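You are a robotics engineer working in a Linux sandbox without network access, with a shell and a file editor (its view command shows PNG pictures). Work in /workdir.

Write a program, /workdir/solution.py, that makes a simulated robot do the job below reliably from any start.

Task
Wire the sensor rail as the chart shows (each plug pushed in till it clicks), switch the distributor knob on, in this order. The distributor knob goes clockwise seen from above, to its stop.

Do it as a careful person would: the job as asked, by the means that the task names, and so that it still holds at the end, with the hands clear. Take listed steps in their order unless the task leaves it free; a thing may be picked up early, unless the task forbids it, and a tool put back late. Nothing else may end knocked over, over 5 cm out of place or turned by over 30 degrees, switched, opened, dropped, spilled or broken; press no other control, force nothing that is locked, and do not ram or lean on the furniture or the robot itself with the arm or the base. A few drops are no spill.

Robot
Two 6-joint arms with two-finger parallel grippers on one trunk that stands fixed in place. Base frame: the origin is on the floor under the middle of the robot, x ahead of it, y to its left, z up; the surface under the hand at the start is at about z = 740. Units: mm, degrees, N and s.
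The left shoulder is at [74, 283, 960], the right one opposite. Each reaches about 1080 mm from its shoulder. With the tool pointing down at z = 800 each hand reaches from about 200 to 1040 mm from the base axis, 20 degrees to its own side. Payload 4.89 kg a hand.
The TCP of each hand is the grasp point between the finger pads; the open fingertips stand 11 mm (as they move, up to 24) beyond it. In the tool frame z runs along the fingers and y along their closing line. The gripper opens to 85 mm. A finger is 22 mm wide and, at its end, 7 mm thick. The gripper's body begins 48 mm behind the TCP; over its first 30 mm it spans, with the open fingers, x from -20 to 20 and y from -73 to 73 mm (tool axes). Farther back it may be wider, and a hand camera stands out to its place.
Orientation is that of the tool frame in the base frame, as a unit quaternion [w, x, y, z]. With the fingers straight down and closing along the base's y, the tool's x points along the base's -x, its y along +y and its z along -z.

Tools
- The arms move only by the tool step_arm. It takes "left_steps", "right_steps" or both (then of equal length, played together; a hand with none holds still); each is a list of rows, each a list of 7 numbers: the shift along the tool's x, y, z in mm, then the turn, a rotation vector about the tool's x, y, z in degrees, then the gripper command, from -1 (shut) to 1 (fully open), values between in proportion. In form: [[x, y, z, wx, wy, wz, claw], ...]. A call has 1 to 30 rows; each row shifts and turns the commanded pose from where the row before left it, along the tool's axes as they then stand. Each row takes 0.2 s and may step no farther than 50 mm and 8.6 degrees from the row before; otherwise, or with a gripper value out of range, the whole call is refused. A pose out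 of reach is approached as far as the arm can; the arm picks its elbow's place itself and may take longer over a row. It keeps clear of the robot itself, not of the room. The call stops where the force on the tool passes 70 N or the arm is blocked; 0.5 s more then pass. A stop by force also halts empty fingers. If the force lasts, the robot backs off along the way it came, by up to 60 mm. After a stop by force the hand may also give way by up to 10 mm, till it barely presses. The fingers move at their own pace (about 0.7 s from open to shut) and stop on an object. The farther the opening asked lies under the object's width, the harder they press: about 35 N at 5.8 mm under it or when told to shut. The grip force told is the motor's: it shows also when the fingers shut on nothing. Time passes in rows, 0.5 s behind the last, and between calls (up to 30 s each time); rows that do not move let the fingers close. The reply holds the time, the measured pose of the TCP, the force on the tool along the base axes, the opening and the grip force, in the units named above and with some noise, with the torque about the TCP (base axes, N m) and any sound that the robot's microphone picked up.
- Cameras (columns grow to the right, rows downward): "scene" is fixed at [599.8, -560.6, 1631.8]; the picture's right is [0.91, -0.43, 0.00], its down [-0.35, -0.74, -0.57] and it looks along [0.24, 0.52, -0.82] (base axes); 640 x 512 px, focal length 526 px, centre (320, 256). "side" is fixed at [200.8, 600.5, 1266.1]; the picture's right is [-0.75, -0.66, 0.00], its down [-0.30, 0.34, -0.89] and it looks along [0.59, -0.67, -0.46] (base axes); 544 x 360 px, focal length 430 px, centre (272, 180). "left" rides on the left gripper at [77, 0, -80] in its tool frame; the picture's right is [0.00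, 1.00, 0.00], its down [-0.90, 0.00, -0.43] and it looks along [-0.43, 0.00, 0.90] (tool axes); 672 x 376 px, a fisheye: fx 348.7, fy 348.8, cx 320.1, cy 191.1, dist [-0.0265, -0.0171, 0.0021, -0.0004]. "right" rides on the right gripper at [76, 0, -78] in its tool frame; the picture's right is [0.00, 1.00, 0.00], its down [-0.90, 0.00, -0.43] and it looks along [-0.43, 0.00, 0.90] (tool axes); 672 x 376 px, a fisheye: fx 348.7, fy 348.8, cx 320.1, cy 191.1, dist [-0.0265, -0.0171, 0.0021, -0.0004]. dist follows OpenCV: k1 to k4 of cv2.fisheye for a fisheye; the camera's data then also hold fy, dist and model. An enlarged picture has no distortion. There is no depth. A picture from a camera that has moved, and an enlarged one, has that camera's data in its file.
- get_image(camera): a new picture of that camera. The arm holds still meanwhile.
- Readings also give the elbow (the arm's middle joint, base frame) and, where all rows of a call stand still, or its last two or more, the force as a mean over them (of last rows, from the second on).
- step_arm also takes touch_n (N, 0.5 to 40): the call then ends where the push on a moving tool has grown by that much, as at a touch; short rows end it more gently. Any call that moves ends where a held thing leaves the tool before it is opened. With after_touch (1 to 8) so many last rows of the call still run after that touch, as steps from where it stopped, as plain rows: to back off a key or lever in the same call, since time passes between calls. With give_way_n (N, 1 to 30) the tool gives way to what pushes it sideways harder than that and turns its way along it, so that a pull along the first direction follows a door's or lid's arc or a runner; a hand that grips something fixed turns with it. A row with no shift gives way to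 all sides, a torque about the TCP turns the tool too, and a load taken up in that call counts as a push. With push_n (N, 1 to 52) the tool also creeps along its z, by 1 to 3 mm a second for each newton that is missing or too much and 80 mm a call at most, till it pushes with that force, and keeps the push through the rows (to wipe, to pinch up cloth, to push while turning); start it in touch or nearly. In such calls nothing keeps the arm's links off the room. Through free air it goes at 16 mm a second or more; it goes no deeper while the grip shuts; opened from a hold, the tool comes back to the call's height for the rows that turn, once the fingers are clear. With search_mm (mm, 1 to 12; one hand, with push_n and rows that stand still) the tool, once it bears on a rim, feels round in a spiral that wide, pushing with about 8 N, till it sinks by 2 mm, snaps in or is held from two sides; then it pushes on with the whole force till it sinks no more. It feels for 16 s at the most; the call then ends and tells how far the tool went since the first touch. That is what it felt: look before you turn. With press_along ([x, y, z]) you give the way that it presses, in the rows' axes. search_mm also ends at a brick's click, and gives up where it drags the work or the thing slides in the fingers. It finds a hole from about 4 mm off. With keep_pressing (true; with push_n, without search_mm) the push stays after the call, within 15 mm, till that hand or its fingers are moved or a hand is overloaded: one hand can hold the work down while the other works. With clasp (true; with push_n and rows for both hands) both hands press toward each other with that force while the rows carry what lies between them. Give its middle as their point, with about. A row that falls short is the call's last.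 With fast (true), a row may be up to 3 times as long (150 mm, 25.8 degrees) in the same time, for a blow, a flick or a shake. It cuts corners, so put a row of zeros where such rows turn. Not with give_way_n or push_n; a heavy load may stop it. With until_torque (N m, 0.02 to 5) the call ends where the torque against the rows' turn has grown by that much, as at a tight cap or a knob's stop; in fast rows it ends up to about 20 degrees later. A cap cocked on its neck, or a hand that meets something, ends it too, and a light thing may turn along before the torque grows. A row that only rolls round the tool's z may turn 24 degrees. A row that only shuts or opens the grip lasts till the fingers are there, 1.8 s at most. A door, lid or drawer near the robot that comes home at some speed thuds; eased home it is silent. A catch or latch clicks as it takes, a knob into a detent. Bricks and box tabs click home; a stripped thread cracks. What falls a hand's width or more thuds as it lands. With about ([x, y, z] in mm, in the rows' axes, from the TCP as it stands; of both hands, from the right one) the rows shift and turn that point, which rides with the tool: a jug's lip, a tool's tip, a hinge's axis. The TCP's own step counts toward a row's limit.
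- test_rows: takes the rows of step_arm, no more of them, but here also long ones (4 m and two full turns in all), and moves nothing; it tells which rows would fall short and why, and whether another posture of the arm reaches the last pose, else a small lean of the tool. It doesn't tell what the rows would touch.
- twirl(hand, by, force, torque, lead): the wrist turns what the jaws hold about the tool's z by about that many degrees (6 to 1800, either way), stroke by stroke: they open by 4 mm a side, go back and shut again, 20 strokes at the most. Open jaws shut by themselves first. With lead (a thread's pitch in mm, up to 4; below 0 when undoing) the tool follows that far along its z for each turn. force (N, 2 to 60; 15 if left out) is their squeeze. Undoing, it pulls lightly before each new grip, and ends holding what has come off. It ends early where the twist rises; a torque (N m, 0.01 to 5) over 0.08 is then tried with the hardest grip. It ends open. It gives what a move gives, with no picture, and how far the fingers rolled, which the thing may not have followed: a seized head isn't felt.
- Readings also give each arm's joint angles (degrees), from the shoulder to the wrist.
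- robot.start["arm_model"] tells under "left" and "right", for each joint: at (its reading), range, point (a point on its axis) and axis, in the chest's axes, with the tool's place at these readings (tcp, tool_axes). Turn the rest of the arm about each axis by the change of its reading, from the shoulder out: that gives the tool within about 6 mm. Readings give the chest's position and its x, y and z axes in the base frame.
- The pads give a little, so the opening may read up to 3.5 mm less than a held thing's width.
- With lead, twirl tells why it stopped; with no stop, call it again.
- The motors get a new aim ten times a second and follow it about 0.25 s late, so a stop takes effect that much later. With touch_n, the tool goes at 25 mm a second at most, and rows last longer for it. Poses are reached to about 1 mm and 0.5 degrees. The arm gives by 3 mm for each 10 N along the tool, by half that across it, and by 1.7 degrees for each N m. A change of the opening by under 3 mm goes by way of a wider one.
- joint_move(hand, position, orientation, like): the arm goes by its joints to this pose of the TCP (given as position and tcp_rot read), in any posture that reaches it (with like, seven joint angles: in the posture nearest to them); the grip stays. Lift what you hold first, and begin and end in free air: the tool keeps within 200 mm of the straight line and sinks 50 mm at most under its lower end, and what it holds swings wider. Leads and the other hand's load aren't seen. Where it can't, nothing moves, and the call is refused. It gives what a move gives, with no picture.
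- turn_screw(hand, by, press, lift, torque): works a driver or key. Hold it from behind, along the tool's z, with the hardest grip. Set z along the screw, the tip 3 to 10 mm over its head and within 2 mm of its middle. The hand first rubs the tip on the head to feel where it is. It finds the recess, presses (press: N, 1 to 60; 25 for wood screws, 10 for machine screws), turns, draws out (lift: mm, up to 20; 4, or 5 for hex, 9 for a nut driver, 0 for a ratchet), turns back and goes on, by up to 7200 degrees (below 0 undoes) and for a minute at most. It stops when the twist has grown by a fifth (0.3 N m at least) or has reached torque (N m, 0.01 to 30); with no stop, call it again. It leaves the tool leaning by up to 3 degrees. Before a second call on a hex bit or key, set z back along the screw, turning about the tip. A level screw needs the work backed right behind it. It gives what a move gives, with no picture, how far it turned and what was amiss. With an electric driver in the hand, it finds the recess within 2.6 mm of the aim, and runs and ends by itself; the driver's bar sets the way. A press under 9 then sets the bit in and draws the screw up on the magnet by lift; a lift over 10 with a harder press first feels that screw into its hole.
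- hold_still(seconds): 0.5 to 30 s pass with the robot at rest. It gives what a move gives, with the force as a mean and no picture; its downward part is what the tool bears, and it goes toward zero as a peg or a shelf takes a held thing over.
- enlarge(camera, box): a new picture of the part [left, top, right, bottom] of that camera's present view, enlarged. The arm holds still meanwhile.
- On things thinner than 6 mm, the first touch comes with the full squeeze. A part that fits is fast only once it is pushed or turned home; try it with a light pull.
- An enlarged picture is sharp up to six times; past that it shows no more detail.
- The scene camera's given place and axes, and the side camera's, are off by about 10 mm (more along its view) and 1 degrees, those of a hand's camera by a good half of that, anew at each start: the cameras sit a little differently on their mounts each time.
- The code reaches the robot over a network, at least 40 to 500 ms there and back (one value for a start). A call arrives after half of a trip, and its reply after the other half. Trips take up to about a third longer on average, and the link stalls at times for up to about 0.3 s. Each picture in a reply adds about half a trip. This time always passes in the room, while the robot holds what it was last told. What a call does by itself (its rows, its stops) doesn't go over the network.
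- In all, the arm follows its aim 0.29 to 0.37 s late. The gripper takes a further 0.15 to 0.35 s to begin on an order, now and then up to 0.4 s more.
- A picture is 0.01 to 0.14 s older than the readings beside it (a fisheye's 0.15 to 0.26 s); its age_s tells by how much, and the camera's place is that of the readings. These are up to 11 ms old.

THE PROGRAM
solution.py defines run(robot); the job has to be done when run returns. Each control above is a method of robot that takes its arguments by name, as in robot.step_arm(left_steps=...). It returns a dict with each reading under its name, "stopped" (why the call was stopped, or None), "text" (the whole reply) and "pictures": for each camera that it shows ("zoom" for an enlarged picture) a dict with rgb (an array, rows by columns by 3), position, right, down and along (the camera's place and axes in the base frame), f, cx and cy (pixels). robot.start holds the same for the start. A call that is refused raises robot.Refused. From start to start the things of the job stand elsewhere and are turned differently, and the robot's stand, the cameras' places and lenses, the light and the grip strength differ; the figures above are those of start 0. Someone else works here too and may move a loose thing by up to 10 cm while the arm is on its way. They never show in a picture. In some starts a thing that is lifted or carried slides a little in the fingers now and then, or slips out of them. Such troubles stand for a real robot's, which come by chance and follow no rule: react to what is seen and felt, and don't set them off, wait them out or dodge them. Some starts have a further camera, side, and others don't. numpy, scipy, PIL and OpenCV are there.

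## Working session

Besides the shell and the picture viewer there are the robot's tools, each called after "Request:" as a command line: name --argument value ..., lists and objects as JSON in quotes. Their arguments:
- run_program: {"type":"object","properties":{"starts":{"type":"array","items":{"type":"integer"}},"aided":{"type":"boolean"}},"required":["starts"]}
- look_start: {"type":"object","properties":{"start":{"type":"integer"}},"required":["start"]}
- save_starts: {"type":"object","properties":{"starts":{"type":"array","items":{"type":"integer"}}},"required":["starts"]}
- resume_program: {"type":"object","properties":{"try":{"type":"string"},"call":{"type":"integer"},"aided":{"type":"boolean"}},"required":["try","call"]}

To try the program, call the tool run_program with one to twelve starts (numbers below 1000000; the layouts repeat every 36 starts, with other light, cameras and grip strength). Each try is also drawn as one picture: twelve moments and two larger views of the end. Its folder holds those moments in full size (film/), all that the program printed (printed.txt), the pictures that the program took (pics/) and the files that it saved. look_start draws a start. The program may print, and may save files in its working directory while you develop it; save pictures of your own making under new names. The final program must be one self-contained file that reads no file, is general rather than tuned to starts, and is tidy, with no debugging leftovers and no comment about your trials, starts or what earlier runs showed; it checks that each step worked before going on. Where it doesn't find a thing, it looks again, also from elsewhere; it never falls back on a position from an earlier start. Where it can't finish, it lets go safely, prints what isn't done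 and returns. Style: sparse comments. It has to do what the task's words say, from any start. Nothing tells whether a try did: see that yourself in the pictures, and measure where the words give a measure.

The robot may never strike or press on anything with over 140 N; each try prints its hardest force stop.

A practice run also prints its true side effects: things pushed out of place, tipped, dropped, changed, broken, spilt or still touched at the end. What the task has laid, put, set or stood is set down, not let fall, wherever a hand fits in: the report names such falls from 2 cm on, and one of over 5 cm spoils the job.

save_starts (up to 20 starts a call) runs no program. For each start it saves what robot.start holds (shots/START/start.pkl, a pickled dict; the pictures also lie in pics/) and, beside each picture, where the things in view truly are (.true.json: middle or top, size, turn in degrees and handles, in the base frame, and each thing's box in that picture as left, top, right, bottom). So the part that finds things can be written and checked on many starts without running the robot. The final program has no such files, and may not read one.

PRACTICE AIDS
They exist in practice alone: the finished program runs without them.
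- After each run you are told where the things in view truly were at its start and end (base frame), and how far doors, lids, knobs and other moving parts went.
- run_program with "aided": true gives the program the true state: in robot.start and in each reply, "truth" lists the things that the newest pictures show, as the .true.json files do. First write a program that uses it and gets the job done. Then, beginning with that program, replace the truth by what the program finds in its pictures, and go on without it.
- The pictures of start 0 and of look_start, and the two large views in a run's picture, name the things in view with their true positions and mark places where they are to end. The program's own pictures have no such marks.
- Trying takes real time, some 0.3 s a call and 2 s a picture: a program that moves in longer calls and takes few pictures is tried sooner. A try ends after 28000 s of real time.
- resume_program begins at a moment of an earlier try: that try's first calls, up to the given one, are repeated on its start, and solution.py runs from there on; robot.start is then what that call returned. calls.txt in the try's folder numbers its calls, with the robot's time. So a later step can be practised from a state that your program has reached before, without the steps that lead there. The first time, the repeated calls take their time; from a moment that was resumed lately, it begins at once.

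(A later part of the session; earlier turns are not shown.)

```bash
cd /workdir && ls && ls src && wc -l src/*.py && cat build.sh && ls runs | tail -30
```

```text
brief.py
build.sh
cam.py
chk.py
dl.py
ds.py
hv.py
lib0.py
lib1.py
mkresume.py
mont.py
off.py
pics
runs
shots
show.py
solution.py
src
src_v1
src_v2
start0
t1.py
t10.py
t11.py
t12.py
t13.py
t14.py
t15.py
t16.py
t17.py
t18.py
t19.py
t2.py
t20.py
t21.py
t22.py
t23.py
t24.py
t25.py
t26.py
t27.py
t3.py
t4.py
t5.py
t6.py
t7.py
t8.py
t9.py
tops.py
tops2.py
v
a_base.py
b_see.py
c_plan.py
d_job.py
dev.py
x_collect.py
x_drop.py
x_lay.py
x_lift.py
x_probe.py
x_relay.py
x_resume.py
  404 src/a_base.py
  342 src/b_see.py
  227 src/c_plan.py
  440 src/d_job.py
  106 src/dev.py
   17 src/x_collect.py
   23 src/x_drop.py
   35 src/x_lay.py
   62 src/x_lift.py
   22 src/x_probe.py
   70 src/x_relay.py
   11 src/x_resume.py
 1759 total
cd /workdir; cat src/a_base.py src/b_see.py src/c_plan.py src/d_job.py "$@" > solution.py; python -c "import ast;ast.parse(open('solution.py').read())"
018_start16
018_start18
018_start19
018_start24
018_start30
018_start4
019_start16
019_start19
019_start20
019_start23
019_start28
019_start29
019_start33
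019_start35
020_start110
020_start111
020_start113
020_start114
020_start116
020_start117
020_start118
020_start119
020_start120
020_start122
021_start111
021_start113
021_start15
021_start17
021_start21
021_start22
```

```bash
cd /workdir && cat src/a_base.py
```

```text
"""Wire the sensor rail as its chart shows, then switch the distributor on.

Lengths are in mm and angles in degrees. Once the rail is found, all places are in the rail frame: its origin
is on the table under the middle of the distributor's socket face, x points into the sockets, y left, z up.
"""
import itertools
from dataclasses import dataclass, replace
from functools import cache, cached_property
from operator import itemgetter

import cv2
import numpy as np
from scipy.ndimage import map_coordinates
from scipy.optimize import least_squares, minimize
from scipy.spatial import ConvexHull
from scipy.spatial.distance import cdist
from scipy.spatial.transform import Rotation

CHART = [("CLAMP", "PORT 2", "yellow"), ("STOP", "PORT 1", "yellow"), ("LIFT", "PORT 5", "black"),
         ("EJECT", "PORT 4", "black"), ("PART", "PORT 8", "yellow"), ("TOOL", "PORT 6", "yellow")]

TABLE_Z = 740.0
TABLE_EDGE = -318.0
PORTS = {f"PORT {n}": 135.0 - 30 * n for n in range(1, 9)}
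SOCKETS = {"CLAMP": 290.0, "STOP": 230.0, "LIFT": 170.0, **PORTS, "EJECT": -170.0, "PART": -230.0, "TOOL": -290.0}
SOCKET_Z = 45.0
RAIL_TOP = 77.0
PLATE_END, PLATE_TOP = 326.0, 25.0
SEATED_X = -17.0
KNOB = np.array([35.0, 75.0, 83.0])
LAMP = np.array([36.0, 15.0, 79.0])

# Places along a plug's axis, from its middle.
TAIL, BODY_REAR, BODY_MIDDLE, BODY_FRONT, TIP = -27.0, -17.0, -5.0, 7.0, 27.0
PLUG_R = 7.0
CABLE_R = 2.3
CABLE_LENGTH = 382.0
HANG = 228.0

VIEWPOINTS = [(-280, 0, 560), (-260, -330, 480), (-260, 330, 480), (-340, 0, 460)]

FINGERTIP = 23.6
OPENING, CABLE_OPENING = 22.0, 16.0
PLUG_WIDTHS, CABLE_WIDTHS = (11.5, 15.2), (2.0, 6.0)
X, Y, Z = np.eye(3)


class Trouble(Exception):
    """A step that did not work."""


def unit(v):
    v = np.asarray(v, float)
    return v / (np.linalg.norm(v, axis=-1, keepdims=True) + 1e-12)


def heading(yaw):
    a = np.radians(yaw)
    return np.stack([np.cos(a), np.sin(a), np.zeros_like(a)], -1)


def yaw_of(v):
    v = np.asarray(v)
    return np.degrees(np.arctan2(v[..., 1], v[..., 0]))


def wrap(angle):
    return (angle + 180) % 360 - 180


def turn(axes, *angles):
    return Rotation.from_euler(axes, angles if len(angles) > 1 else angles[0], degrees=True).as_matrix()


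def tool_axes(yaw=0.0, pitch=0.0, roll=0.0):
    """Fingers down, leaning ahead by pitch, with the hand's camera behind them."""
    return turn("ZYX", yaw, -pitch, roll) @ np.diag([-1.0, 1.0, -1.0])


def lattice(origin, down, right, rows, cols):
    return origin + np.asarray(rows)[:, None, None] * down + np.asarray(cols)[None, :, None] * right


def socket_point(name):
    return np.array([0.0, SOCKETS[name], SOCKET_Z])


class View:
    """A picture with its camera. mount corrects the camera's given pose; frame is the frame of all points."""

    def __init__(self, picture, mount=np.zeros(6), frame=(np.eye(3), np.zeros(3))):
        self.picture = picture
        self.rgb = picture["rgb"]
        axes = Rotation.from_matrix(np.array([picture[k] for k in ("right", "down", "along")]).T).as_matrix()
        self.eye = frame[0].T @ (np.asarray(picture["position"]) + axes @ mount[:3] - frame[1])
        self.axes = frame[0].T @ axes @ Rotation.from_rotvec(mount[3:], degrees=True).as_matrix()
        self.focal = np.array([picture["f"], picture.get("fy", picture["f"])])
        self.centre = np.array([picture["cx"], picture["cy"]])
        self.dist = picture["dist"] if picture.get("model") == "fisheye" else None

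    def project(self, points):
        q = (np.asarray(points, float) - self.eye) @ self.axes
        if self.dist is None:
            return q[..., :2] / np.maximum(q[..., 2:], 1e-3) * self.focal + self.centre
        r = np.hypot(q[..., 0], q[..., 1]) + 1e-9
        t = np.arctan2(r, q[..., 2])
        bent = t * (1 + sum(k * t ** (2 * i + 2) for i, k in enumerate(self.dist)))
        return q[..., :2] * (bent / r)[..., None] * self.focal + self.centre

    def warp(self, points):
        """The colours at a lattice of points, and which of the points are in the picture."""
        uv = self.project(points).astype(np.float32)
        rows, cols = self.rgb.shape[:2]
        seen = (uv > 1).all(-1) & (uv[..., 0] < cols - 2) & (uv[..., 1] < rows - 2)
        image = cv2.remap(self.rgb, uv[..., 0], uv[..., 1], cv2.INTER_LINEAR, borderMode=cv2.BORDER_REPLICATE)
        return image.astype(np.float32), seen

    def at_height(self, points, z):
        """Where the lines of sight through the points reach the height z."""
        sight = np.asarray(points, float) - self.eye
        return self.eye + sight * ((z - self.eye[2]) / sight[..., 2])[..., None]


class Hand:
    def __init__(self, robot, side):
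        self.robot, self.side = robot, side
        self.sign = 1 if side == "left" else -1
        self.frame = (np.eye(3), np.zeros(3))
        self.mount = np.zeros(6)
        self.claw = 1.0
        self.heard = ""
        self.parked = False
        self._read(robot.start)
        self.aim = self.home = self.measured
        self.lens = robot.start["pictures"][side]
        camera = View(self.lens, frame=self.measured)
        self.camera_at, self.camera_axes = camera.eye, camera.axes

        model = robot.start["arm_model"][side]
        points, axes = np.array(model["point"]), np.array(model["axis"])
        self.shoulder = points[0] + robot.start["chest position"]
        self.arm_length = sum(np.linalg.norm(np.cross(points[i + 1] - points[i], axes[1])) for i in (2, 3))
        self.arm_offset = abs((points[6] - points[0]) @ axes[1])
        self.wrist_link = abs((points[6] - points[4]) @ axes[5])
        self.tool_length = abs((np.array(model["tcp"]) - points[5]) @ axes[6])

    def _read(self, reply):
        w, x, y, z = reply[f"{self.side}_tcp_rot"]
        self.measured = (Rotation.from_quat([x, y, z, w]).as_matrix(), np.array(reply[f"{self.side}_position"]))
        self.reply = reply
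        self.opening = reply[f"{self.side}_opening"]
        self._listen(reply)

    def _listen(self, reply):
        self.heard += " ".join(line for line in reply["text"].splitlines() if line.startswith("heard"))
        return reply

    @property
    def position(self):
        return self.frame[0].T @ (self.measured[1] - self.frame[1])

    @property
    def axes(self):
        return self.frame[0].T @ self.measured[0]

    @property
    def target(self):
        return self.frame[0].T @ (self.aim[1] - self.frame[1])

    @property
    def force(self):
        return self.frame[0].T @ self.reply[f"{self.side}_ft_force"]

    def point(self, in_tool):
        return self.position + self.axes @ in_tool

    def spare_reach(self, position, axes):
        """How far the arm is from being stretched out at this pose, or from meeting the trunk or the other arm."""
        place, along = self.frame[0] @ position + self.frame[1], self.frame[0] @ axes[:, 2]
        x, y, z = place - self.tool_length * (along + Z)
        nearest = np.interp(self.sign * y, [200, 283, 380], [230, 290, 320]) - 0.3 * np.clip(z - 765, 0, 200)
        room = min(x - nearest, self.sign * place[1] + 90 + 1.3 * max(0, place[0] - 290))
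        wrist = place - self.tool_length * along - self.shoulder
        out = np.hypot(*wrist[:2])
        if out < 1.3 * self.arm_offset:
            return -100.0
        ahead = heading(yaw_of(wrist) + self.sign * np.degrees(np.arcsin(self.arm_offset / out)))
        link = unit(np.cross(along, np.cross(Z, ahead)))
        inner = wrist - self.wrist_link * link * np.sign(link @ ahead)
        return min(room, self.arm_length - np.hypot(inner @ ahead, inner[2]))

    def reaches(self, poses):
        return all(self.spare_reach(*pose) > 10 for pose in poses)

    def move(self, position, axes=None, **how):
        return self.follow([(position, axes)], **how)

    def shift(self, by, **how):
        return self.move(self.target + by, **how)

    def follow(self, poses, opening=None, step=35.0, settle=0, **limits):
        """Go through the poses in straight lines. Returns why the robot stopped, or None."""
        if opening is not None:
            self.claw = float(np.clip(opening / 42.5 - 1, -1, 1))
        self.parked = False
        rot, pos = self.aim
        rows = []
        for position, axes in poses:
            goal = self.frame[0] @ position + self.frame[1]
            spin = np.zeros(3) if axes is None else Rotation.from_matrix(rot.T @ self.frame[0] @ axes).as_rotvec()
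            n = max(1, int(np.ceil(max(np.linalg.norm(goal - pos) / step, np.degrees(np.linalg.norm(spin)) / 8))))
            stride = (goal - pos) / n
            for _ in range(n):
                row = [*(rot.T @ stride), *np.degrees(spin / n), self.claw]
                rot, pos = rot @ Rotation.from_rotvec(spin / n).as_matrix(), pos + stride
                rows.append(([float(v) for v in row], (rot, pos)))
        rows += [([0.0] * 6 + [self.claw], (rot, pos))] * settle
        for first in range(0, len(rows), 30):
            batch = rows[first:first + 30]
            self._read(self.robot.step_arm(**{f"{self.side}_steps": [row for row, _ in batch]}, **limits))
            self.aim = batch[-1][1]
            if self.reply["stopped"]:
                self.aim = self.measured
                return self.reply["stopped"]
        if np.linalg.norm(self.force) < 3:
            # The robot's own aim is not reported, so ours is drawn toward where the unloaded tool really is.
            error = self.measured[1] - pos
            share = 1.0 if np.linalg.norm(error) > 6 else 0.3
            twist = Rotation.from_matrix(rot.T @ self.measured[0]).as_rotvec()
            self.aim = (rot @ Rotation.from_rotvec(share * twist).as_matrix(), pos + share * error)
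        return None

    def go(self, poses, **how):
        """A move through free air that has to arrive."""
        stopped = self.follow(poses, **how)
        if stopped or np.linalg.norm(self.position - poses[-1][0]) > 10:
            raise Trouble(f"the {self.side} hand did not arrive: {stopped or 'it fell short'}")

    def grip(self, opening):
        self.shift(np.zeros(3), opening=opening)

    def trim(self, error_of, tolerance, tries=4):
        """Nudge the tool till error_of() is small: the joints stick, so one move may miss by a millimetre or two."""
        for _ in range(tries):
            if np.linalg.norm(error_of()) < tolerance:
                break
            self.shift(0.8 * error_of())

    def camera_pose(self, eye, axes):
        """The tool's pose that puts the camera at eye."""
        return eye - axes @ (self.camera_at + self.camera_axes @ self.mount[:3]), axes

    def facing(self, point, distance, axes):
        return self.camera_pose(point - distance * axes @ self.camera_axes[:, 2], axes)

    def look(self, at=None):
        """A picture from the hand's camera, enlarged around the points at, if given."""
        if at is None:
            return View(self._listen(self.robot.get_image(camera=self.side))["pictures"][self.side], self.mount, self.frame)
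        rot, pos = self.measured
        lens = dict(self.lens, position=pos + rot @ self.camera_at)
        lens["right"], lens["down"], lens["along"] = (rot @ self.camera_axes).T
        uv = View(lens, self.mount, self.frame).project(np.reshape(at, (-1, 3)))
        size = np.array(self.lens["rgb"].shape[1::-1])
        low = np.clip(uv.min(0) - 3, 0, size - 40)
        high = np.clip(uv.max(0) + 3, low + 40, size)
        reply = self._listen(self.robot.enlarge(camera=self.side, box=[int(v) for v in (*low, *high)]))
        return View(reply["pictures"]["zoom"], self.mount, self.frame)

    def rise(self, height):
        """Straight up to this height over the table."""
        lack = TABLE_Z + height - self.measured[1][2]
        return [(self.target + lack * Z, None)] if lack > 5 else []

    def withdraw(self, axes, place):
        """Up and away to a pose given in the base frame."""
        self.follow(self.rise(200) + [(self.frame[0].T @ (place - self.frame[1]), self.frame[0].T @ axes)], step=48)

    def park(self):
        if not self.parked:
            self.withdraw(tool_axes(), np.array([380.0, 680.0 * self.sign, 1130.0]))
            self.parked = True


def disc(radius, inner=-1.0):
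    r = np.hypot(*np.mgrid[-int(radius):int(radius) + 1, -int(radius):int(radius) + 1])
    return ((r <= radius) & (r > inner)).astype(np.float32)


def mean_over(image, kernel):
    return cv2.filter2D(image, -1, kernel / kernel.sum())


def peaks(score, radius, floor):
    """Local maxima as (row, column), the best first."""
    top = (score >= cv2.dilate(score, disc(radius).astype(np.uint8))) & (score > floor)
    found = []
    for p in sorted(np.argwhere(top), key=lambda p: -score[tuple(p)]):
        if all(np.hypot(*(p - q)) > radius for q in found):
            found.append(p)
    return found


def spot_distributor(view):
    """A rough rail frame from the big amber block in a picture, or None."""
    ground = lattice(Z * (TABLE_Z + RAIL_TOP), X, Y, np.arange(300, 1150, 2.0), np.arange(-700, 700, 2.0))
    image, seen = view.warp(ground)
    hue, saturation, value = cv2.split(cv2.cvtColor(image.astype(np.uint8), cv2.COLOR_RGB2HSV))
    amber = (seen & (hue > 15) & (hue < 34) & (saturation > 130) & (value > 45)).astype(np.float32)
    solid = (mean_over(amber, disc(9)) > 0.45).astype(np.uint8)
    count, labels, stats, _ = cv2.connectedComponentsWithStats(solid)
    for label in 1 + np.argsort(-stats[1:count, cv2.CC_STAT_AREA]):
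        points = ground[labels == label][:, :2]
        spread, directions = np.linalg.eigh(np.cov(points.T)) if len(points) > 1200 else (np.zeros(2), None)
        if 200 < np.sqrt(12 * spread[1]) < 330 and np.sqrt(12 * spread[0]) < 130:
            inward = directions[:, 0] * np.sign(directions[0, 0])
            back = np.percentile((points - points.mean(0)) @ inward, 97)
            return turn("z", yaw_of(inward)), np.array([*(points.mean(0) + (back - 48) * inward), TABLE_Z])
    return None


def find_ports(view):
    """The pixels of the eight port holes, from port 1 on, or None."""
    pitch = 0.25
    face = lattice(SOCKET_Z * Z, -Z, -Y, np.arange(-55, 55, pitch), np.arange(-190, 190, pitch))
    image, seen = view.warp(face)
    red, chroma = image[..., 0], image[..., 0] - image[..., 2]
    rim = disc(5.5 / pitch, 4 / pitch)
    bright = mean_over(red, rim) + 5
    amber = np.minimum(mean_over(chroma, rim) / bright, 0.6)
    score = (1 - mean_over(red, disc(2.6 / pitch)) / bright) * np.maximum(amber, 0)
    score *= cv2.erode(seen.astype(np.uint8), disc(24).astype(np.uint8), borderValue=0)
    spots = np.array(peaks(score, 10 / pitch, 0.12)[:12])
    if len(spots) < 8:
        return None
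    holes = []
    offsets = np.mgrid[-18:19, -18:19]
    for row, col in spots:
        patch = red[row - 18:row + 19, col - 18:col + 19]
        dark, light = np.percentile(patch, [10, 75])
        weight = np.clip((0.3 * dark + 0.7 * light - patch) / (0.5 * (light - dark) + 1e-6), 0, 1) * disc(18)
        holes.append(face[row, col] - pitch * (offsets * weight).sum((1, 2)) @ [Z, Y] / weight.sum())
    basis = np.vander(np.arange(8.0), 4)
    for chosen in itertools.combinations(holes, 8):
        row = np.array(sorted(chosen, key=lambda p: -p[1]))
        even = basis @ np.linalg.lstsq(basis, row, rcond=None)[0]
        if np.abs(row - even).max() < 0.6 and 150 < row[0, 1] - row[7, 1] < 300:
            return view.project(row)
    return None


def fit_mount(hand, sightings):
    """Fit the camera's mounting error and the rail frame to the port holes seen from several poses."""
    ports = np.array([socket_point(name) for name in PORTS])

    def frame_of(v):
        return turn("z", v[9]), v[6:9].copy()

    def residuals(v):
        errors = [v[:3] / 10, v[3:6], [(v[8] - TABLE_Z) / 5]]
        for picture, pixels in sightings:
            view = View(picture, v[:6], frame_of(v))
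            mm_per_pixel = np.linalg.norm(ports - view.eye, axis=1)[:, None] / view.focal
            errors.append(((view.project(ports) - pixels) * mm_per_pixel).ravel() / 0.3)
        return np.concatenate(errors)

    fit = least_squares(residuals, [*hand.mount, *hand.frame[1], yaw_of(hand.frame[0][:, 0])], loss="soft_l1")
    hand.mount, hand.frame = fit.x[:6], frame_of(fit.x)
    return 0.3 * np.sqrt(np.mean(fit.fun[7:].reshape(len(sightings), -1) ** 2, axis=1))


def calibrate(hand):
    middle = SOCKET_Z * Z
    toward = 0.6 * yaw_of(hand.frame[0].T @ (hand.frame[1] - hand.shoulder))
    poses = [(330, 0, 18, 0), (250, 28, 20, 0), (230, 0, 36, 0), (250, -28, 20, 0), (240, 0, 2, 0),
             (250, 0, 22, 18), (250, 0, 22, -18), (380, 0, 10, 0), (300, 15, 30, 0), (300, -15, 30, 0)]
    sightings = []
    for count, (nearest, yaw, pitch, roll) in enumerate(poses, 1):
        axes = tool_axes(toward + yaw, pitch, roll)
        options = (hand.facing(middle, distance, axes) for distance in range(nearest, 480, 15))
        pose = next((p for p in options if hand.spare_reach(*p) > 15), None)
        if pose is None or hand.follow([pose], opening=85, settle=3):
            continue
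        span = 150 if sightings else 175
        view = hand.look(lattice(middle, Z, Y, [-30, 30], [-span, span]))
        pixels = find_ports(view)
        if pixels is not None:
            sightings.append((view.picture, pixels))
            errors = fit_mount(hand, sightings)
            if errors.max() > 0.6 and len(sightings) > 3:
                del sightings[errors.argmax()]
                errors = fit_mount(hand, sightings)
            if count >= 7 and len(sightings) >= 5 and errors.max() < 0.6:
                return
    raise Trouble(f"the {hand.side} camera could not make out the distributor's ports")


def find_rail(hand):
    for y, pitch in ((-100, 20), (-300, 15), (100, 15), (-100, 35), (-100, 0)):
        hand.follow([(np.array([470.0, y, 1150.0]), tool_axes(0, pitch))], opening=0, settle=1)
        frame = spot_distributor(hand.look())
        if frame is not None:
            return frame
    raise Trouble("the distributor was not found")
```

```bash
cd /workdir && cat src/b_see.py
```

```text
def sample(image, cells):
    flat = np.reshape(cells, (-1, 2)).T
    return map_coordinates(image, flat, order=1, mode="nearest").reshape(np.shape(cells)[:-1])


def distance_to(point, points):
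    return np.linalg.norm(points - point, axis=-1).min()


def rail_blocks():
    """The rail as boxes, each given by its spans in x, y and z."""
    blocks = [((1, 55), (-PLATE_END, PLATE_END), (0, PLATE_TOP)), ((0, 55), (-126, 126), (PLATE_TOP, RAIL_TOP))]
    return blocks + [((0, 55), (y - 19, y + 19), (PLATE_TOP, RAIL_TOP)) for y in SOCKETS.values() if abs(y) > 126]


class TopView:
    """Pictures from one viewpoint, laid flat on the table: how yellow and how black each place is."""

    def __init__(self, views, xs, ys, pitch=1.0, height=4.0):
        self.view, self.pitch, self.height = views[0], pitch, height
        self.corner = np.array([xs[0], ys[0]], float)
        self.ground = lattice(height * Z, X, Y, np.arange(*xs, pitch), np.arange(*ys, pitch))
        hidden = np.zeros(self.ground.shape[:2], np.uint8)
        for spans in rail_blocks() + [((30, 400), (-PLATE_END, PLATE_END), (0, 1))]:
            outline = self.cells(list(itertools.product(*spans)))[:, ::-1]
            cv2.fillConvexPoly(hidden, cv2.convexHull(outline.round().astype(np.int32)), 1)
        hidden = cv2.dilate(hidden, disc(1.5 / pitch).astype(np.uint8))
        self.known = np.zeros(hidden.shape, np.float32)
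        self.colour = {"yellow": self.known.copy(), "black": self.known.copy()}
        self.shine = self.known.copy()
        for view in views:
            image, seen = view.warp(self.ground)
            seen &= hidden == 0
            light = image[seen & (self.ground[..., 0] > min(-280, xs[1] - 30))]
            if len(light) < 100:
                continue
            image /= np.median(light[light.sum(1) >= np.median(light.sum(1))], axis=0)
            value = image.max(-1)
            tint = (image[..., 0] + image[..., 1]) / 2 - image[..., 2]
            plain = np.where(seen & (tint < 0.25 * value), 150 * value, 130).clip(0, 255).astype(np.uint8)
            small = cv2.resize(plain, None, fx=pitch / 2, fy=pitch / 2, interpolation=cv2.INTER_AREA)
            backdrop = cv2.resize(cv2.medianBlur(small, 23), value.shape[::-1]).astype(np.float32) / 150 + 0.01
            yellow = tint / (0.7 * value + 0.3 * backdrop + 0.05)
            self.colour["yellow"][seen] = np.clip((yellow - 0.15) / 0.4, 0, 1)[seen]
            self.colour["black"][seen] = np.clip((0.75 - value / backdrop) / 0.4, 0, 1)[seen]
            self.shine[seen] = np.clip((image.min(-1) / np.maximum(backdrop, 0.9) - 1) / 0.35, 0, 1)[seen]
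            self.known[seen] = np.clip(backdrop / 0.25 - 1, 0, 1)[seen]
        self.colour["black"] *= 1 - self.colour["yellow"]

    def cells(self, points):
        return (self.view.at_height(points, self.height)[..., :2] - self.corner) / self.pitch

    def at(self, image, points):
        return sample(image, self.cells(points))

    def hide(self, plug):
        line = self.cells(plug.along(np.array([TAIL + 3, TIP])))[:, ::-1].round().astype(np.int32)
        for image in (self.known, *self.colour.values()):
            cv2.polylines(image, [line], False, 0, round(16 / self.pitch))


@dataclass(eq=False)
class Plug:
    colour: str
    position: np.ndarray
    yaw: float
    score: float = 1.0
    socket: str = None
    dip: float = 0.0

    @property
    def axes(self):
        return turn("ZY", self.yaw, self.dip)

    def along(self, u):
        way = heading(self.yaw) * np.cos(np.radians(self.dip)) - Z * np.sin(np.radians(self.dip))
        return self.position + np.multiply.outer(u, way)

    @cached_property
    def points(self):
        return self.along(np.arange(BODY_REAR, TIP - 5, 4))


@cache
def seated_plug(colour, socket):
    return Plug(colour, socket_point(socket) + SEATED_X * X, 0.0, socket=socket)


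def still_seated(top, plug):
    """Whether the rear of a plug shows where it was pushed in."""
    shown = []
    for across in (-2, 0, 2):
        points = plug.along(np.arange(TAIL - 6, BODY_REAR, 1.5)) + across * Y
        known = top.at(top.known, points)
        shown.append(1 - (known * (1 - top.at(top.colour[plug.colour], points))).sum() / (known.sum() + 1))
    return max(shown) > 0.45


def plug_likeness(top, shade, positions, yaws):
    """How much the colour map looks like a plug with its cable at each of these poses, up to about 1."""
    ahead, left = heading(yaws)[..., None, :], heading(yaws + 90)[..., None, :]

    def patch(us, vs, image=shade):
        u, v = np.array(list(itertools.product(us, vs)), float).T[..., None]
        return top.at(image, positions[..., None, :] + u * ahead + v * left).mean(-1)

    def sides(us, vs):
        return np.array([patch(us, vs), patch(us, np.negative(vs))])

    body = np.concatenate([sides((-15, -11, -7), (5,)), sides((-3, 1, 4), (5,))])
    cable, collar = patch((-22, -26, -31, -36), (0,)), patch((10, 13, 16), (-3, 0, 3), top.shine)
    beside = 0.2 * sides((-16, -9, -2, 5), (11,)).min(0) + 0.15 * sides((-23, -27, -31), (7,)).mean(0)
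    before = 0.35 * sides((11, 15, 19), (3, 7)).mean(0) + 0.25 * sides((24, 30, 36), (4, 9)).max(0)
    return 0.35 * body.min(0) + 0.42 * body.mean(0) + (0.23 + 0.4 * collar) * cable - beside - before


def find_plugs(top, colour, most, floor=0.36):
    """The plugs of one colour that lie on the table, the clearest first."""
    shade = top.colour[colour]
    if colour == "black":
        # Glare greys a black plug and draws a bright streak along it.
        shade = np.minimum(1.35 * cv2.morphologyEx(shade, cv2.MORPH_CLOSE, disc(4.5 / top.pitch).astype(np.uint8)), 1)
    shade = cv2.GaussianBlur(shade, None, 0.8 / top.pitch)
    every = slice(None, None, round(2 / top.pitch))
    thick = (mean_over(shade * top.known, disc(5.5 / top.pitch)) > 0.35)[every, every]
    bodies = top.view.at_height(top.ground[every, every][thick], PLUG_R)
    bodies = bodies[np.argsort(-top.at(mean_over(shade, disc(6 / top.pitch)), bodies))[:2500]]
    yaws = np.arange(-180, 180, 12.0)
    middles = bodies[:, None] - BODY_MIDDLE * heading(yaws)
    scores = plug_likeness(top, shade, middles, np.broadcast_to(yaws, middles.shape[:2]))
    plugs = []
    while len(plugs) < most and scores.max(initial=0) > floor:
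        i, k = np.unravel_index(scores.argmax(), scores.shape)
        plugs.append(Plug(colour, middles[i, k], yaws[k], scores[i, k]))
        near = cdist(bodies, plugs[-1].along(np.arange(TAIL - 8, TIP, 2))).min(1) < 9
        scores[np.outer(near, np.abs(wrap(yaws - yaws[k])) < 70)] = 0
        scores[near] -= 0.15
    return plugs


def trace(top, plug, ends, stride=4.0, beam=250):
    """Follow the cable from a plug by a beam search. Returns {end: (cost, path)} for the ends that it reaches,
    and for an unseen end, with a score of 0, where the cable's length runs out."""
    own = cv2.GaussianBlur(top.colour[plug.colour], None, 1.2 / top.pitch)
    other = cv2.dilate(sum(top.colour.values()) - top.colour[plug.colour], disc(1 / top.pitch).astype(np.uint8))
    excused = np.maximum.reduce([other, 1 - top.known, top.ground[..., 0] < TABLE_EDGE])
    miss = np.minimum(np.clip(1 - own / 0.85, 0, 1) ** 2, 1 - 0.75 * excused)
    ends = [end for end in ends if end is not plug and not (end.socket and plug.socket)]
    tails, necks = (top.cells([p.along(u) for p in ends + [plug]]) * top.pitch for u in (TAIL, BODY_REAR))
    inward = yaw_of(necks - tails)
    angle = np.radians(inward[-1] + np.array([165, 172, 180, 188, 195]))
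    place, bend, cost = np.tile(tails[-1], (5, 1)), np.zeros(5), np.zeros(5)
    bends = np.radians([-24, -16, -11, -7, -3, 0, 3, 7, 11, 16, 24])
    history, arrivals = [], {}
    for step in range(1, int(1.12 * CABLE_LENGTH / stride)):
        parent = np.repeat(np.arange(len(cost)), len(bends))
        new_bend = np.tile(bends, len(cost))
        angle = angle[parent] + new_bend
        place = place[parent] + stride * np.stack([np.cos(angle), np.sin(angle)], -1)
        cost = cost[parent] + 15 * (new_bend - bend[parent]) ** 2 + 2 * new_bend ** 2
        cost += 2 * sample(miss, place / top.pitch)
        order = np.argsort(cost)
        key = np.column_stack([place[order] / 2, angle[order] / 0.12]).round() @ [1e7, 1e3, 1]
        keep = order[np.sort(np.unique(key, return_index=True)[1])[:beam]]
        place, angle, cost = place[keep], angle[keep], cost[keep]
        bend = 0.6 * bend[parent[keep]] + 0.4 * new_bend[keep]
        history.append((place, parent[keep]))
        surplus = step * stride - CABLE_LENGTH
        if surplus < -90:
            continue
        if 0 <= surplus < stride and plug.score > 0.6:
            tail, yaw = np.array([*(place[0] + top.corner), PLUG_R]), wrap(np.degrees(angle[0]))
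            unseen = Plug(plug.colour, tail - TAIL * heading(yaw), yaw, 0.0)
            if top.at(top.known, unseen.position) > 0.5 or tail[0] < TABLE_EDGE:
                arrivals[unseen] = (cost[0] + 12, step, 0)
        for end, tail, way_in in zip(ends, tails, inward):
            total = cost + (np.linalg.norm(place - tail, axis=1) / 3) ** 2 + (surplus / 9) ** 2
            total += (wrap(np.degrees(angle) - way_in) / 20) ** 2
            if total.min() < arrivals.get(end, (60,))[0]:
                arrivals[end] = (total.min(), step, total.argmin())
    found = {}
    for end, (total, steps, index) in arrivals.items():
        path = []
        for places, parents in history[steps - 1::-1]:
            path.append(places[index])
            index = parents[index]
        path = np.array([tails[-1]] + path[::-1]) + top.corner
        run = stride * np.arange(len(path))
        heights = np.full(len(path), CABLE_R)
        if plug.socket or end.socket:
            heights = np.interp(run if plug.socket else run[::-1], [0, 30, 190], [SOCKET_Z, 42, CABLE_R])
        found[end] = (total, top.view.at_height(np.column_stack([path, np.full(len(path), top.height)]), heights))
    return found


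@dataclass(eq=False)
class Lead:
    """Its ends are the left and the right plug as seen from the cable's middle; path runs from left to right."""
    ends: tuple
    path: np.ndarray
    doubt: float = 0.0

    @property
    def colour(self):
        return self.ends[0].colour

    @property
    def loose(self):
        return [plug for plug in self.ends if plug.socket is None]

    @property
    def most_doubt(self):
        """A lead that is known to start at a socket is believed more readily."""
        return 40.0 * (3 - len(self.loose))

    @cached_property
    def points(self):
        return np.concatenate([self.path[::2], *(plug.points for plug in self.ends)])

    @cached_property
    def middle(self):
        return self.points.mean(0)

    @property
    def bend(self):
        return self.path[len(self.path) // 2]

    def index_of(self, plug):
        return 0 if plug is self.ends[0] else len(self.path) - 1

    def has(self, plug):
        return any(end.colour == plug.colour and np.linalg.norm(end.position - plug.position) < 9 for end in self.ends)


def possible_leads(top, colour, count, seated, before):
    """The ways in which plugs of a colour may be joined. Those that lie as they lay before likely keep their partners."""
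    plugs = seated + find_plugs(top, colour, 2 * count - len(seated) + 4)
    options = {}
    for plug in plugs:
        for end, (cost, path) in trace(top, plug, plugs).items():
            middle = path[len(path) // 2]
            cost += sum(20 * max(0.0, 0.8 - p.score) for p in (plug, end)) + abs(middle[1] - top.view.eye[1]) / 200
            owners = [next((lead for lead in before if lead.has(p)), None) for p in (plug, end)]
            cost += -4 if owners[0] and owners[0] is owners[1] else 3 * sum(o is not None for o in owners)
            leftward = np.cross(end.position - middle, plug.position - middle)[2] > 0
            lead = Lead((plug, end), path, cost) if leftward else Lead((end, plug), path[::-1], cost)
            pair = frozenset(lead.ends)
            if cost < (options[pair].doubt if pair in options else lead.most_doubt):
                options[pair] = lead
    return list(options.values())


def likeliest_leads(options, count):
    """Up to count of the options that share neither a plug nor most of their cable."""
    @cache
    def apart(lead, other):
        shared = (cdist(lead.path[:, :2], other.path[:, :2]).min(1) < 5).mean()
        return shared < 0.6 and not any(lead.has(plug) for plug in other.ends)

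    def sets(options, count):
        yield []
        for i, lead in enumerate(options if count else []):
            for rest in sets([other for other in options[i + 1:] if apart(lead, other)], count - 1):
                yield [lead, *rest]

    return min(sets(options, count), key=lambda leads: sum(lead.doubt - lead.most_doubt for lead in leads))


def close_view(view, point):
    return TopView([view], (point[0] - 65, point[0] + 65), (point[1] - 65, point[1] + 65), 0.25, PLUG_R)


def find_again(top, guess):
    """The plug nearest to where one was seen before, or None if none is near."""
    near = [p for p in find_plugs(top, guess.colour, 6, 0.25) if abs(wrap(p.yaw - guess.yaw)) < 40
            and np.linalg.norm(p.position - guess.position) < 22]
    return max(near, key=lambda p: p.score - np.linalg.norm(p.position - guess.position) / 50, default=None)


def outline_contrast(top, shade, plug, blur):
    """How sharply the colour ends along the outline of a plug."""
    us = np.array([-25.0, -23, -21, -19.5, *np.linspace(-14, 6, 9)])
    radii = np.interp(us, [-26.5, -17, -16], [2.8, 4.6, 6.8])[:, None]
    way, sight = plug.axes[:, 0], unit(top.view.eye - plug.position)
    side = unit(np.cross(sight, way))
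    arc = np.radians(np.arange(-50, 51, 20))[:, None]
    rim = plug.along(BODY_FRONT + 0.4) + 6.8 * (np.cos(arc) * np.cross(way, side) + np.sin(arc) * side)
    points = np.concatenate([plug.along(us) + radii * side, plug.along(us) - radii * side, rim])
    outward = np.repeat([side, -side, way], [len(us), len(us), len(arc)], axis=0)
    inner, outer = top.at(shade, np.array([points - blur * outward, points + blur * outward]))
    return (inner - outer).mean()


def fit_plug(tops, guess):
    """A plug's pose from close views. It may lie aslant or on a cable; guess is its pose as if it lay flat in the first."""
    def flat(v):
        return replace(guess, position=np.array([v[0], v[1], PLUG_R]), yaw=v[2] * 3)

    def raised(v):
        plug = flat(v)
        ends = tops[0].view.at_height(plug.along(np.array([BODY_REAR, BODY_FRONT])), PLUG_R + 2 * v[3] + np.array([v[4], -v[4]]))
        way = unit(ends[1] - ends[0])
        return replace(plug, position=ends[1] - BODY_FRONT * way, yaw=float(yaw_of(way)), dip=-np.degrees(np.arcsin(way[2])))

    def fit(model, starts, views, blurs):
        for blur in blurs:
            shades = [cv2.GaussianBlur(top.colour[guess.colour], None, 0.7 * blur / top.pitch) for top in views]
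            cost = lambda v: -np.mean([outline_contrast(top, shade, model(v), blur) for top, shade in zip(views, shades)])
            start = np.array(min(starts, key=cost))
            simplex = start + blur * np.eye(len(start) + 1, len(start), -1)
            best = minimize(cost, start, method="Nelder-Mead", options={"initial_simplex": simplex, "xatol": 0.03, "fatol": 1e-3})
            starts = [best.x]
        return best.x, -best.fun

    starts = [[*guess.along(u)[:2], guess.yaw / 3 + twist] for u in (-3.0, 0.0, 3.0) for twist in (-2, 0, 2)]
    first, _ = fit(flat, starts, tops[:1], (1.5, 0.6))
    level, level_score = fit(flat, [first], tops, (0.6,))
    starts = [[*first, lift, slant] for lift in np.arange(0, 18, 1.0) for slant in np.arange(-4, 9, 1.0)]
    free, free_score = fit(raised, starts, tops, (1.5, 0.6))
    if level_score > 0.9 * free_score:
        return replace(flat(level), score=level_score)
    return replace(raised(free), score=free_score)


def find_cable(top, colour, point, yaw):
    """The place and direction of a cable near where it was seen before, or None."""
    shifts, yaws = np.meshgrid(np.arange(-12, 12.1, 0.5), yaw + np.arange(-21, 22, 3.0))
    middles = point + shifts[..., None] * heading(np.array(yaw + 90))
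    lines = middles[..., None, :] + np.arange(-12, 13, 2)[:, None] * heading(yaws)[..., None, :]
    shade = lambda across: top.at(top.colour[colour], lines + across * heading(yaws + 90)[..., None, :]).mean(-1)
    score = (shade(-1.3) + shade(1.3) - shade(-4) - shade(4)) / 2 - np.abs(shifts) / 80
    best = np.unravel_index(score.argmax(), score.shape)
    return (middles[best], yaws[best]) if score[best] > 0.3 else None


def clutter_beside(top, colours, point, yaw, inner, outer):
    """The area of these colours where the fingers would come down on either side of a point."""
    across = np.arange(inner, outer, 0.5)
    zone = lattice(point, heading(np.array(yaw)), heading(np.array(yaw + 90)), np.arange(-13, 13, 0.5), [*across, *-across])
    return sum((top.at(top.colour[colour], zone) > 0.75).sum() for colour in colours) / 4
```

```bash
cd /workdir && cat src/c_plan.py
```

```text
def grasp_pose(point, yaw, pitch=0.0):
    """The tool's pose with its fingertips on either side of the point: on the table, unless the point is raised."""
    axes = tool_axes(yaw, pitch)
    height = FINGERTIP * np.cos(np.radians(pitch)) + 11 * abs(np.sin(np.radians(pitch))) + max(0.0, point[2] - PLUG_R - 2)
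    return point + axes[:, 2] * (height - point[2]) / axes[2, 2], axes


def arch(point, yaw, hang, forward):
    """The poses that raise a lead by a point of its cable, in an arc toward its plugs, till it hangs clear of all else."""
    position, axes = grasp_pose(point, yaw)
    places = [position + (1 - np.cos(t)) * forward + hang * np.sin(t) * Z for t in np.radians(np.arange(0, 91, 15))]
    return [(place, axes) for place in places + [places[-1] + 60 * Z]]


def laying(hand, spot, yaw, hang):
    """The poses that lay a hanging lead out on a spot, its plugs touching first, or None if the hand cannot reach them."""
    bend = np.array([max(spot.bend[0], TABLE_EDGE + 0.6 * (hang - HANG)), spot.bend[1], CABLE_R])
    upright = arch(bend, np.copysign(90, yaw), hang, (HANG + 10) * X)[::-1]
    for lean in (0, -15, 15, 28):
        tilt = turn("y", lean)
        poses = [(place + FINGERTIP * (tilt @ Z - Z) + abs(lean) / 6 * Z, tilt @ axes) for place, axes in upright]
        if hand.reaches([poses[0], poses[-1]]):
            return poses
    return None


def can_raise(hand, lead):
    forward = 0.6 * ((lead.ends[0].position + lead.ends[1].position) / 2 - lead.bend)
    within = hand.reaches(arch(lead.bend, yaw, HANG, forward)[-1] for yaw in (-90, 90))
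    return within and any(hand.reaches([grasp_pose(lead.path[len(lead.path) // 2 + i], 90)]) for i in (0, -10, 10))


def gripper_gap(pose, points, opening=OPENING):
    """How far the nearest of the points is outside the gripper's outline, which takes in the room between the fingers."""
    x, y, z = ((points - pose[0]) @ pose[1]).T
    back = FINGERTIP - z
    half = opening / 2
    wide = np.interp(back, [6, 9, 38, 50, 95], [half + 6.5, half + 13.5, half + 13.5, half + 31, 68])
    deep = np.interp(back, [36, 40, 58, 62, 106, 110], [11, 14, 14, 20, 20, 56])
    return np.maximum(np.maximum(np.abs(y) - wide, np.abs(x) - deep), -back - 8).min(initial=99.0)


def crowding(pose, plugs=(), cables=(), opening=OPENING):
    """How much plugs and cables are in the way of a grasp: 0 not at all, 0.6 just touching, up to 1.3."""
    gaps = [gripper_gap(pose, plug.points, opening) - PLUG_R for plug in plugs]
    gaps += [gripper_gap(pose, cable, opening) - CABLE_R for cable in cables]
    return float(np.clip(0.6 - min(gaps, default=99) / 15, 0, 1.3))


def outline(*groups):
    return ConvexHull(np.concatenate(groups)[:, :2]).equations


def depth_in(area, points):
    """How far the deepest of the points is inside a convex outline; below 0 if all are outside."""
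    return -(points[:, :2] @ area[:, :2].T + area[:, 2]).max(1).min()


def polyline(corners, count):
    return np.concatenate([np.linspace(p, q, count, endpoint=False) for p, q in itertools.pairwise(corners)])


def wire_sockets(wire):
    return sorted(wire[:2], key=lambda name: -SOCKETS[name])


def partner_of(socket):
    wire = next(wire for wire in CHART if socket in wire)
    return wire[1 - wire.index(socket)]


@cache
def rail_points():
    points = [np.stack(np.meshgrid(*(np.linspace(a, b, int(b - a) // 7 + 2) for a, b in spans)), -1).reshape(-1, 3)
              for spans in rail_blocks() + [((20, 50), (60, 90), (RAIL_TOP, 98))]]
    return np.concatenate(points)


@cache
def finished(wire):
    """The loop that a wire is expected to make."""
    ends = tuple(seated_plug(wire[2], name) for name in wire_sockets(wire))
    middle, tail = (ends[0].position + ends[1].position) / 2 * Y, SEATED_X + TAIL
    half = ends[0].position[1] - middle[1]
    apex = tail - 28 - np.sqrt(136 ** 2 - (half - 28) ** 2)
    leg = polyline([(tail, half, SOCKET_Z), (tail - 28, 0.93 * half, 42), (apex + 22, 32, 22), (apex + 6, 18, 15), (apex, 0, 15)], 12)
    return Lead(ends, np.concatenate([leg, leg[::-1] * [1, -1, 1]]) + middle)


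@cache
def layouts(colour):
    """The ways in which a lead can be laid out afresh: as a U with its plugs toward the rail."""
    leads = []
    for x, y in itertools.product((TABLE_EDGE + 222, TABLE_EDGE + 192), np.arange(-540, 541, 20.0)):
        ends = tuple(Plug(colour, np.array([x, y + aside, PLUG_R]), 0.0) for aside in (46, -46))
        leg = polyline([(TAIL, 46, CABLE_R), (-170, 34, CABLE_R), (-192, 0, CABLE_R)], 15)
        leads.append(Lead(ends, np.concatenate([leg, leg[::-1] * [1, -1, 1]]) + [x, y, 0]))
    return leads


def swung(colour, socket, yaw):
    """The loose plug of a lead whose other plug is in the socket, with its half of the cable turned by yaw."""
    bend = np.array([-203, SOCKETS[socket] + np.clip(yaw, -40, 40), PLUG_R])
    return Plug(colour, bend + 190 * heading(np.array(yaw)), yaw)


def trailing(plug, socket):
    """Where a plug is expected once the other plug of its lead is in the socket: the stiff cable pushes it ahead."""
    aside = plug.position[1] - SOCKETS[socket]
    x = min(plug.position[0] + 22, np.interp(abs(aside), [290, 380], [-20, -100]))
    aside = np.sign(aside) * max(np.interp(abs(aside), [0, 170, 260, 320, 450], [0, 170, 230, 260, 285]), -1.1 * x)
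    return Plug(plug.colour, np.array([x, SOCKETS[socket] + aside, PLUG_R]), float(yaw_of([x + 205, 0.65 * aside])))


@cache
def usual_grasp(plug):
    return grasp_pose(plug.along(BODY_MIDDLE), plug.yaw, 15)


@cache
def crowded_by(plug, lead):
    return crowding(usual_grasp(plug), lead.ends, [lead.path])


@cache
def footprint(lead):
    return outline(lead.points)


@cache
def overlap(lead, other):
    """How much two leads would lie on each other: 0 well apart, about 1 just touching, up to 3."""
    depth = max(depth_in(footprint(lead), other.points), depth_in(footprint(other), lead.points))
    return float(np.clip(1.4 + depth / 14, 0, 3))


@cache
def hindrance(plug, wire):
    """What a finished wire costs a loose plug: it may be in the fingers' way, or enclose the plug."""
    enclosed = np.clip(0.5 + depth_in(footprint(finished(wire)), plug.position[None]) / 40, 0, 1)
    return max(crowded_by(plug, finished(wire)), 0.8 * enclosed)


class Step:
    """A wire laid with a lead, beginning with the lead's end k."""

    def __init__(self, lead, k, wire, can_bring):
        self.lead, self.wire = lead, wire
        self.first, second = lead.ends[k], lead.ends[1 - k]
        self.socket = wire_sockets(wire)[k]
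        self.later = trailing(second, self.socket)
        aside = (SOCKETS[self.socket] - second.position[1]) * (1 - 2 * k)
        crossed = min(distance_to(point, lead.path[-len(lead.path) // 3:]) for point in lead.path[:len(lead.path) // 3]) < 14
        self.effort = np.linalg.norm(self.first.position - socket_point(self.socket)) / 800 + 1.2 * crossed
        self.effort += np.clip((60 - aside) / 40, 0, 3) + max(0, aside - 290) / 60 + max(0, abs(self.first.yaw) - 55) / 40
        self.effort += 2 * crowding(usual_grasp(self.first), [second])
        if self.effort < 3 or lead not in layouts(lead.colour):
            self.effort += 9 * (not can_bring(self.first, self.socket)) + 1.2 * (not can_bring(self.later, partner_of(self.socket)))
        self.area = outline(lead.points, finished(wire).points, self.later.points)
        self.hindered_by, self.blocked_by = cache(self._hindered_by), cache(self._blocked_by)

    def _hindered_by(self, wire):
        on_plugs = hindrance(self.first, wire) + max(hindrance(plug, wire) for plug in (*self.lead.ends, self.later))
        return 1.3 * on_plugs + 0.1 * overlap(self.lead, finished(wire))

    def _blocked_by(self, lead):
        depth = depth_in(self.area, lead.points)
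        if depth < -45:
            return 0.0
        return float(np.clip(0.8 + depth / 14, 0, 3)) + 2 * crowded_by(self.first, lead) + 1.5 * crowded_by(self.later, lead)

    def cost(self, wires):
        return self.effort + sum(self.hindered_by(wire) for wire in CHART if wire not in wires)


class Planner:
    """Chooses the order of the wires, their leads, and which leads are to be laid out afresh or put aside first."""

    def __init__(self, hands, can_bring, can_lift, tried_spots):
        self.tried_spots = tried_spots
        self.move_cost = 1 + max(0, len(tried_spots) - 3) / 3
        self.lifters = cache(lambda lead: {hand for hand in hands if can_lift(lead) and can_raise(hand, lead)})
        self.layers = cache(lambda spot: {hand for hand in hands if laying(hand, spot, 90, HANG)})
        self.step = cache(lambda lead, k, wire: Step(lead, k, wire, can_bring))
        self.spots = cache(lambda colour: [spot for spot in layouts(colour) if self.layers(spot)])
        self.fresh_steps, self.moving, self.best = cache(self._fresh_steps), cache(self._moving), cache(self._best)

    def _fresh_steps(self, wire, wires):
        near = [spot for spot in self.spots(wire[2]) if abs(spot.middle[1] - finished(wire).middle[1]) < 200]
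        options = sorted(((step.cost(wires), step) for step in (self.step(spot, k, wire) for spot in near for k in (0, 1))), key=itemgetter(0))
        return [option for option in options[:24] if option[0] < options[0][0] + 0.7]

    def _moving(self, lead, spot):
        relays = 1 if self.lifters(lead) & self.layers(spot) else 2.3 if self.lifters(lead) else 50
        repeats = sum(np.linalg.norm(tried.middle - spot.middle) < 15 for tried in self.tried_spots)
        return relays * self.move_cost + np.linalg.norm(lead.middle - spot.middle) / 1200 + 0.8 * repeats

    def _best(self, lying, put_aside, wires, order):
        best = (np.inf, ())
        for wire, source in itertools.product(order[:1] or wires, lying | put_aside):
            if source.colour != wire[2]:
                continue
            ways = [(cost + self.moving(source, step.lead), step) for cost, step in self.fresh_steps(wire, wires)]
            if source in lying:
                ways += [(step.cost(wires), step) for step in (self.step(source, k, wire) for k in (0, 1))]
            limits = {lead: self.move_cost + 0.2 if self.lifters(lead) else np.inf for lead in lying - {source}}
            for cost, step in ways:
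                cost += sum(min(step.blocked_by(lead), limit) for lead, limit in limits.items())
                if cost < best[0]:
                    aside = frozenset(lead for lead, limit in limits.items() if step.blocked_by(lead) > limit)
                    rest, steps = self.best(lying - aside - {source}, (put_aside | aside) - {source}, wires - {wire}, order[1:])
                    if cost + rest < best[0]:
                        best = (cost + rest, ((source, step, aside),) + steps)
        return best if best[1] else (0.0, ())

    def plan(self, leads, wires, order=()):
        """The cost and the steps, each as (its lead as that lies now, step, leads to put aside before it)."""
        return self.best(frozenset(leads), frozenset(), frozenset(wires), tuple(order))

    def parking(self, lead, leads, wires, order, clash):
        """Spots for a lead, each with its cost. clash tells what speaks against a spot right now."""
        spots = [spot for spot in self.spots(lead.colour) if self.lifters(lead) & self.layers(spot)]
        spots = sorted(((clash(spot), spot) for spot in spots), key=itemgetter(0))
        return [(cost + self.plan({*leads, spot} - {lead}, wires, order)[0] + self.moving(lead, spot), spot)
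                for cost, spot in spots if cost < spots[0][0] + 2]
```

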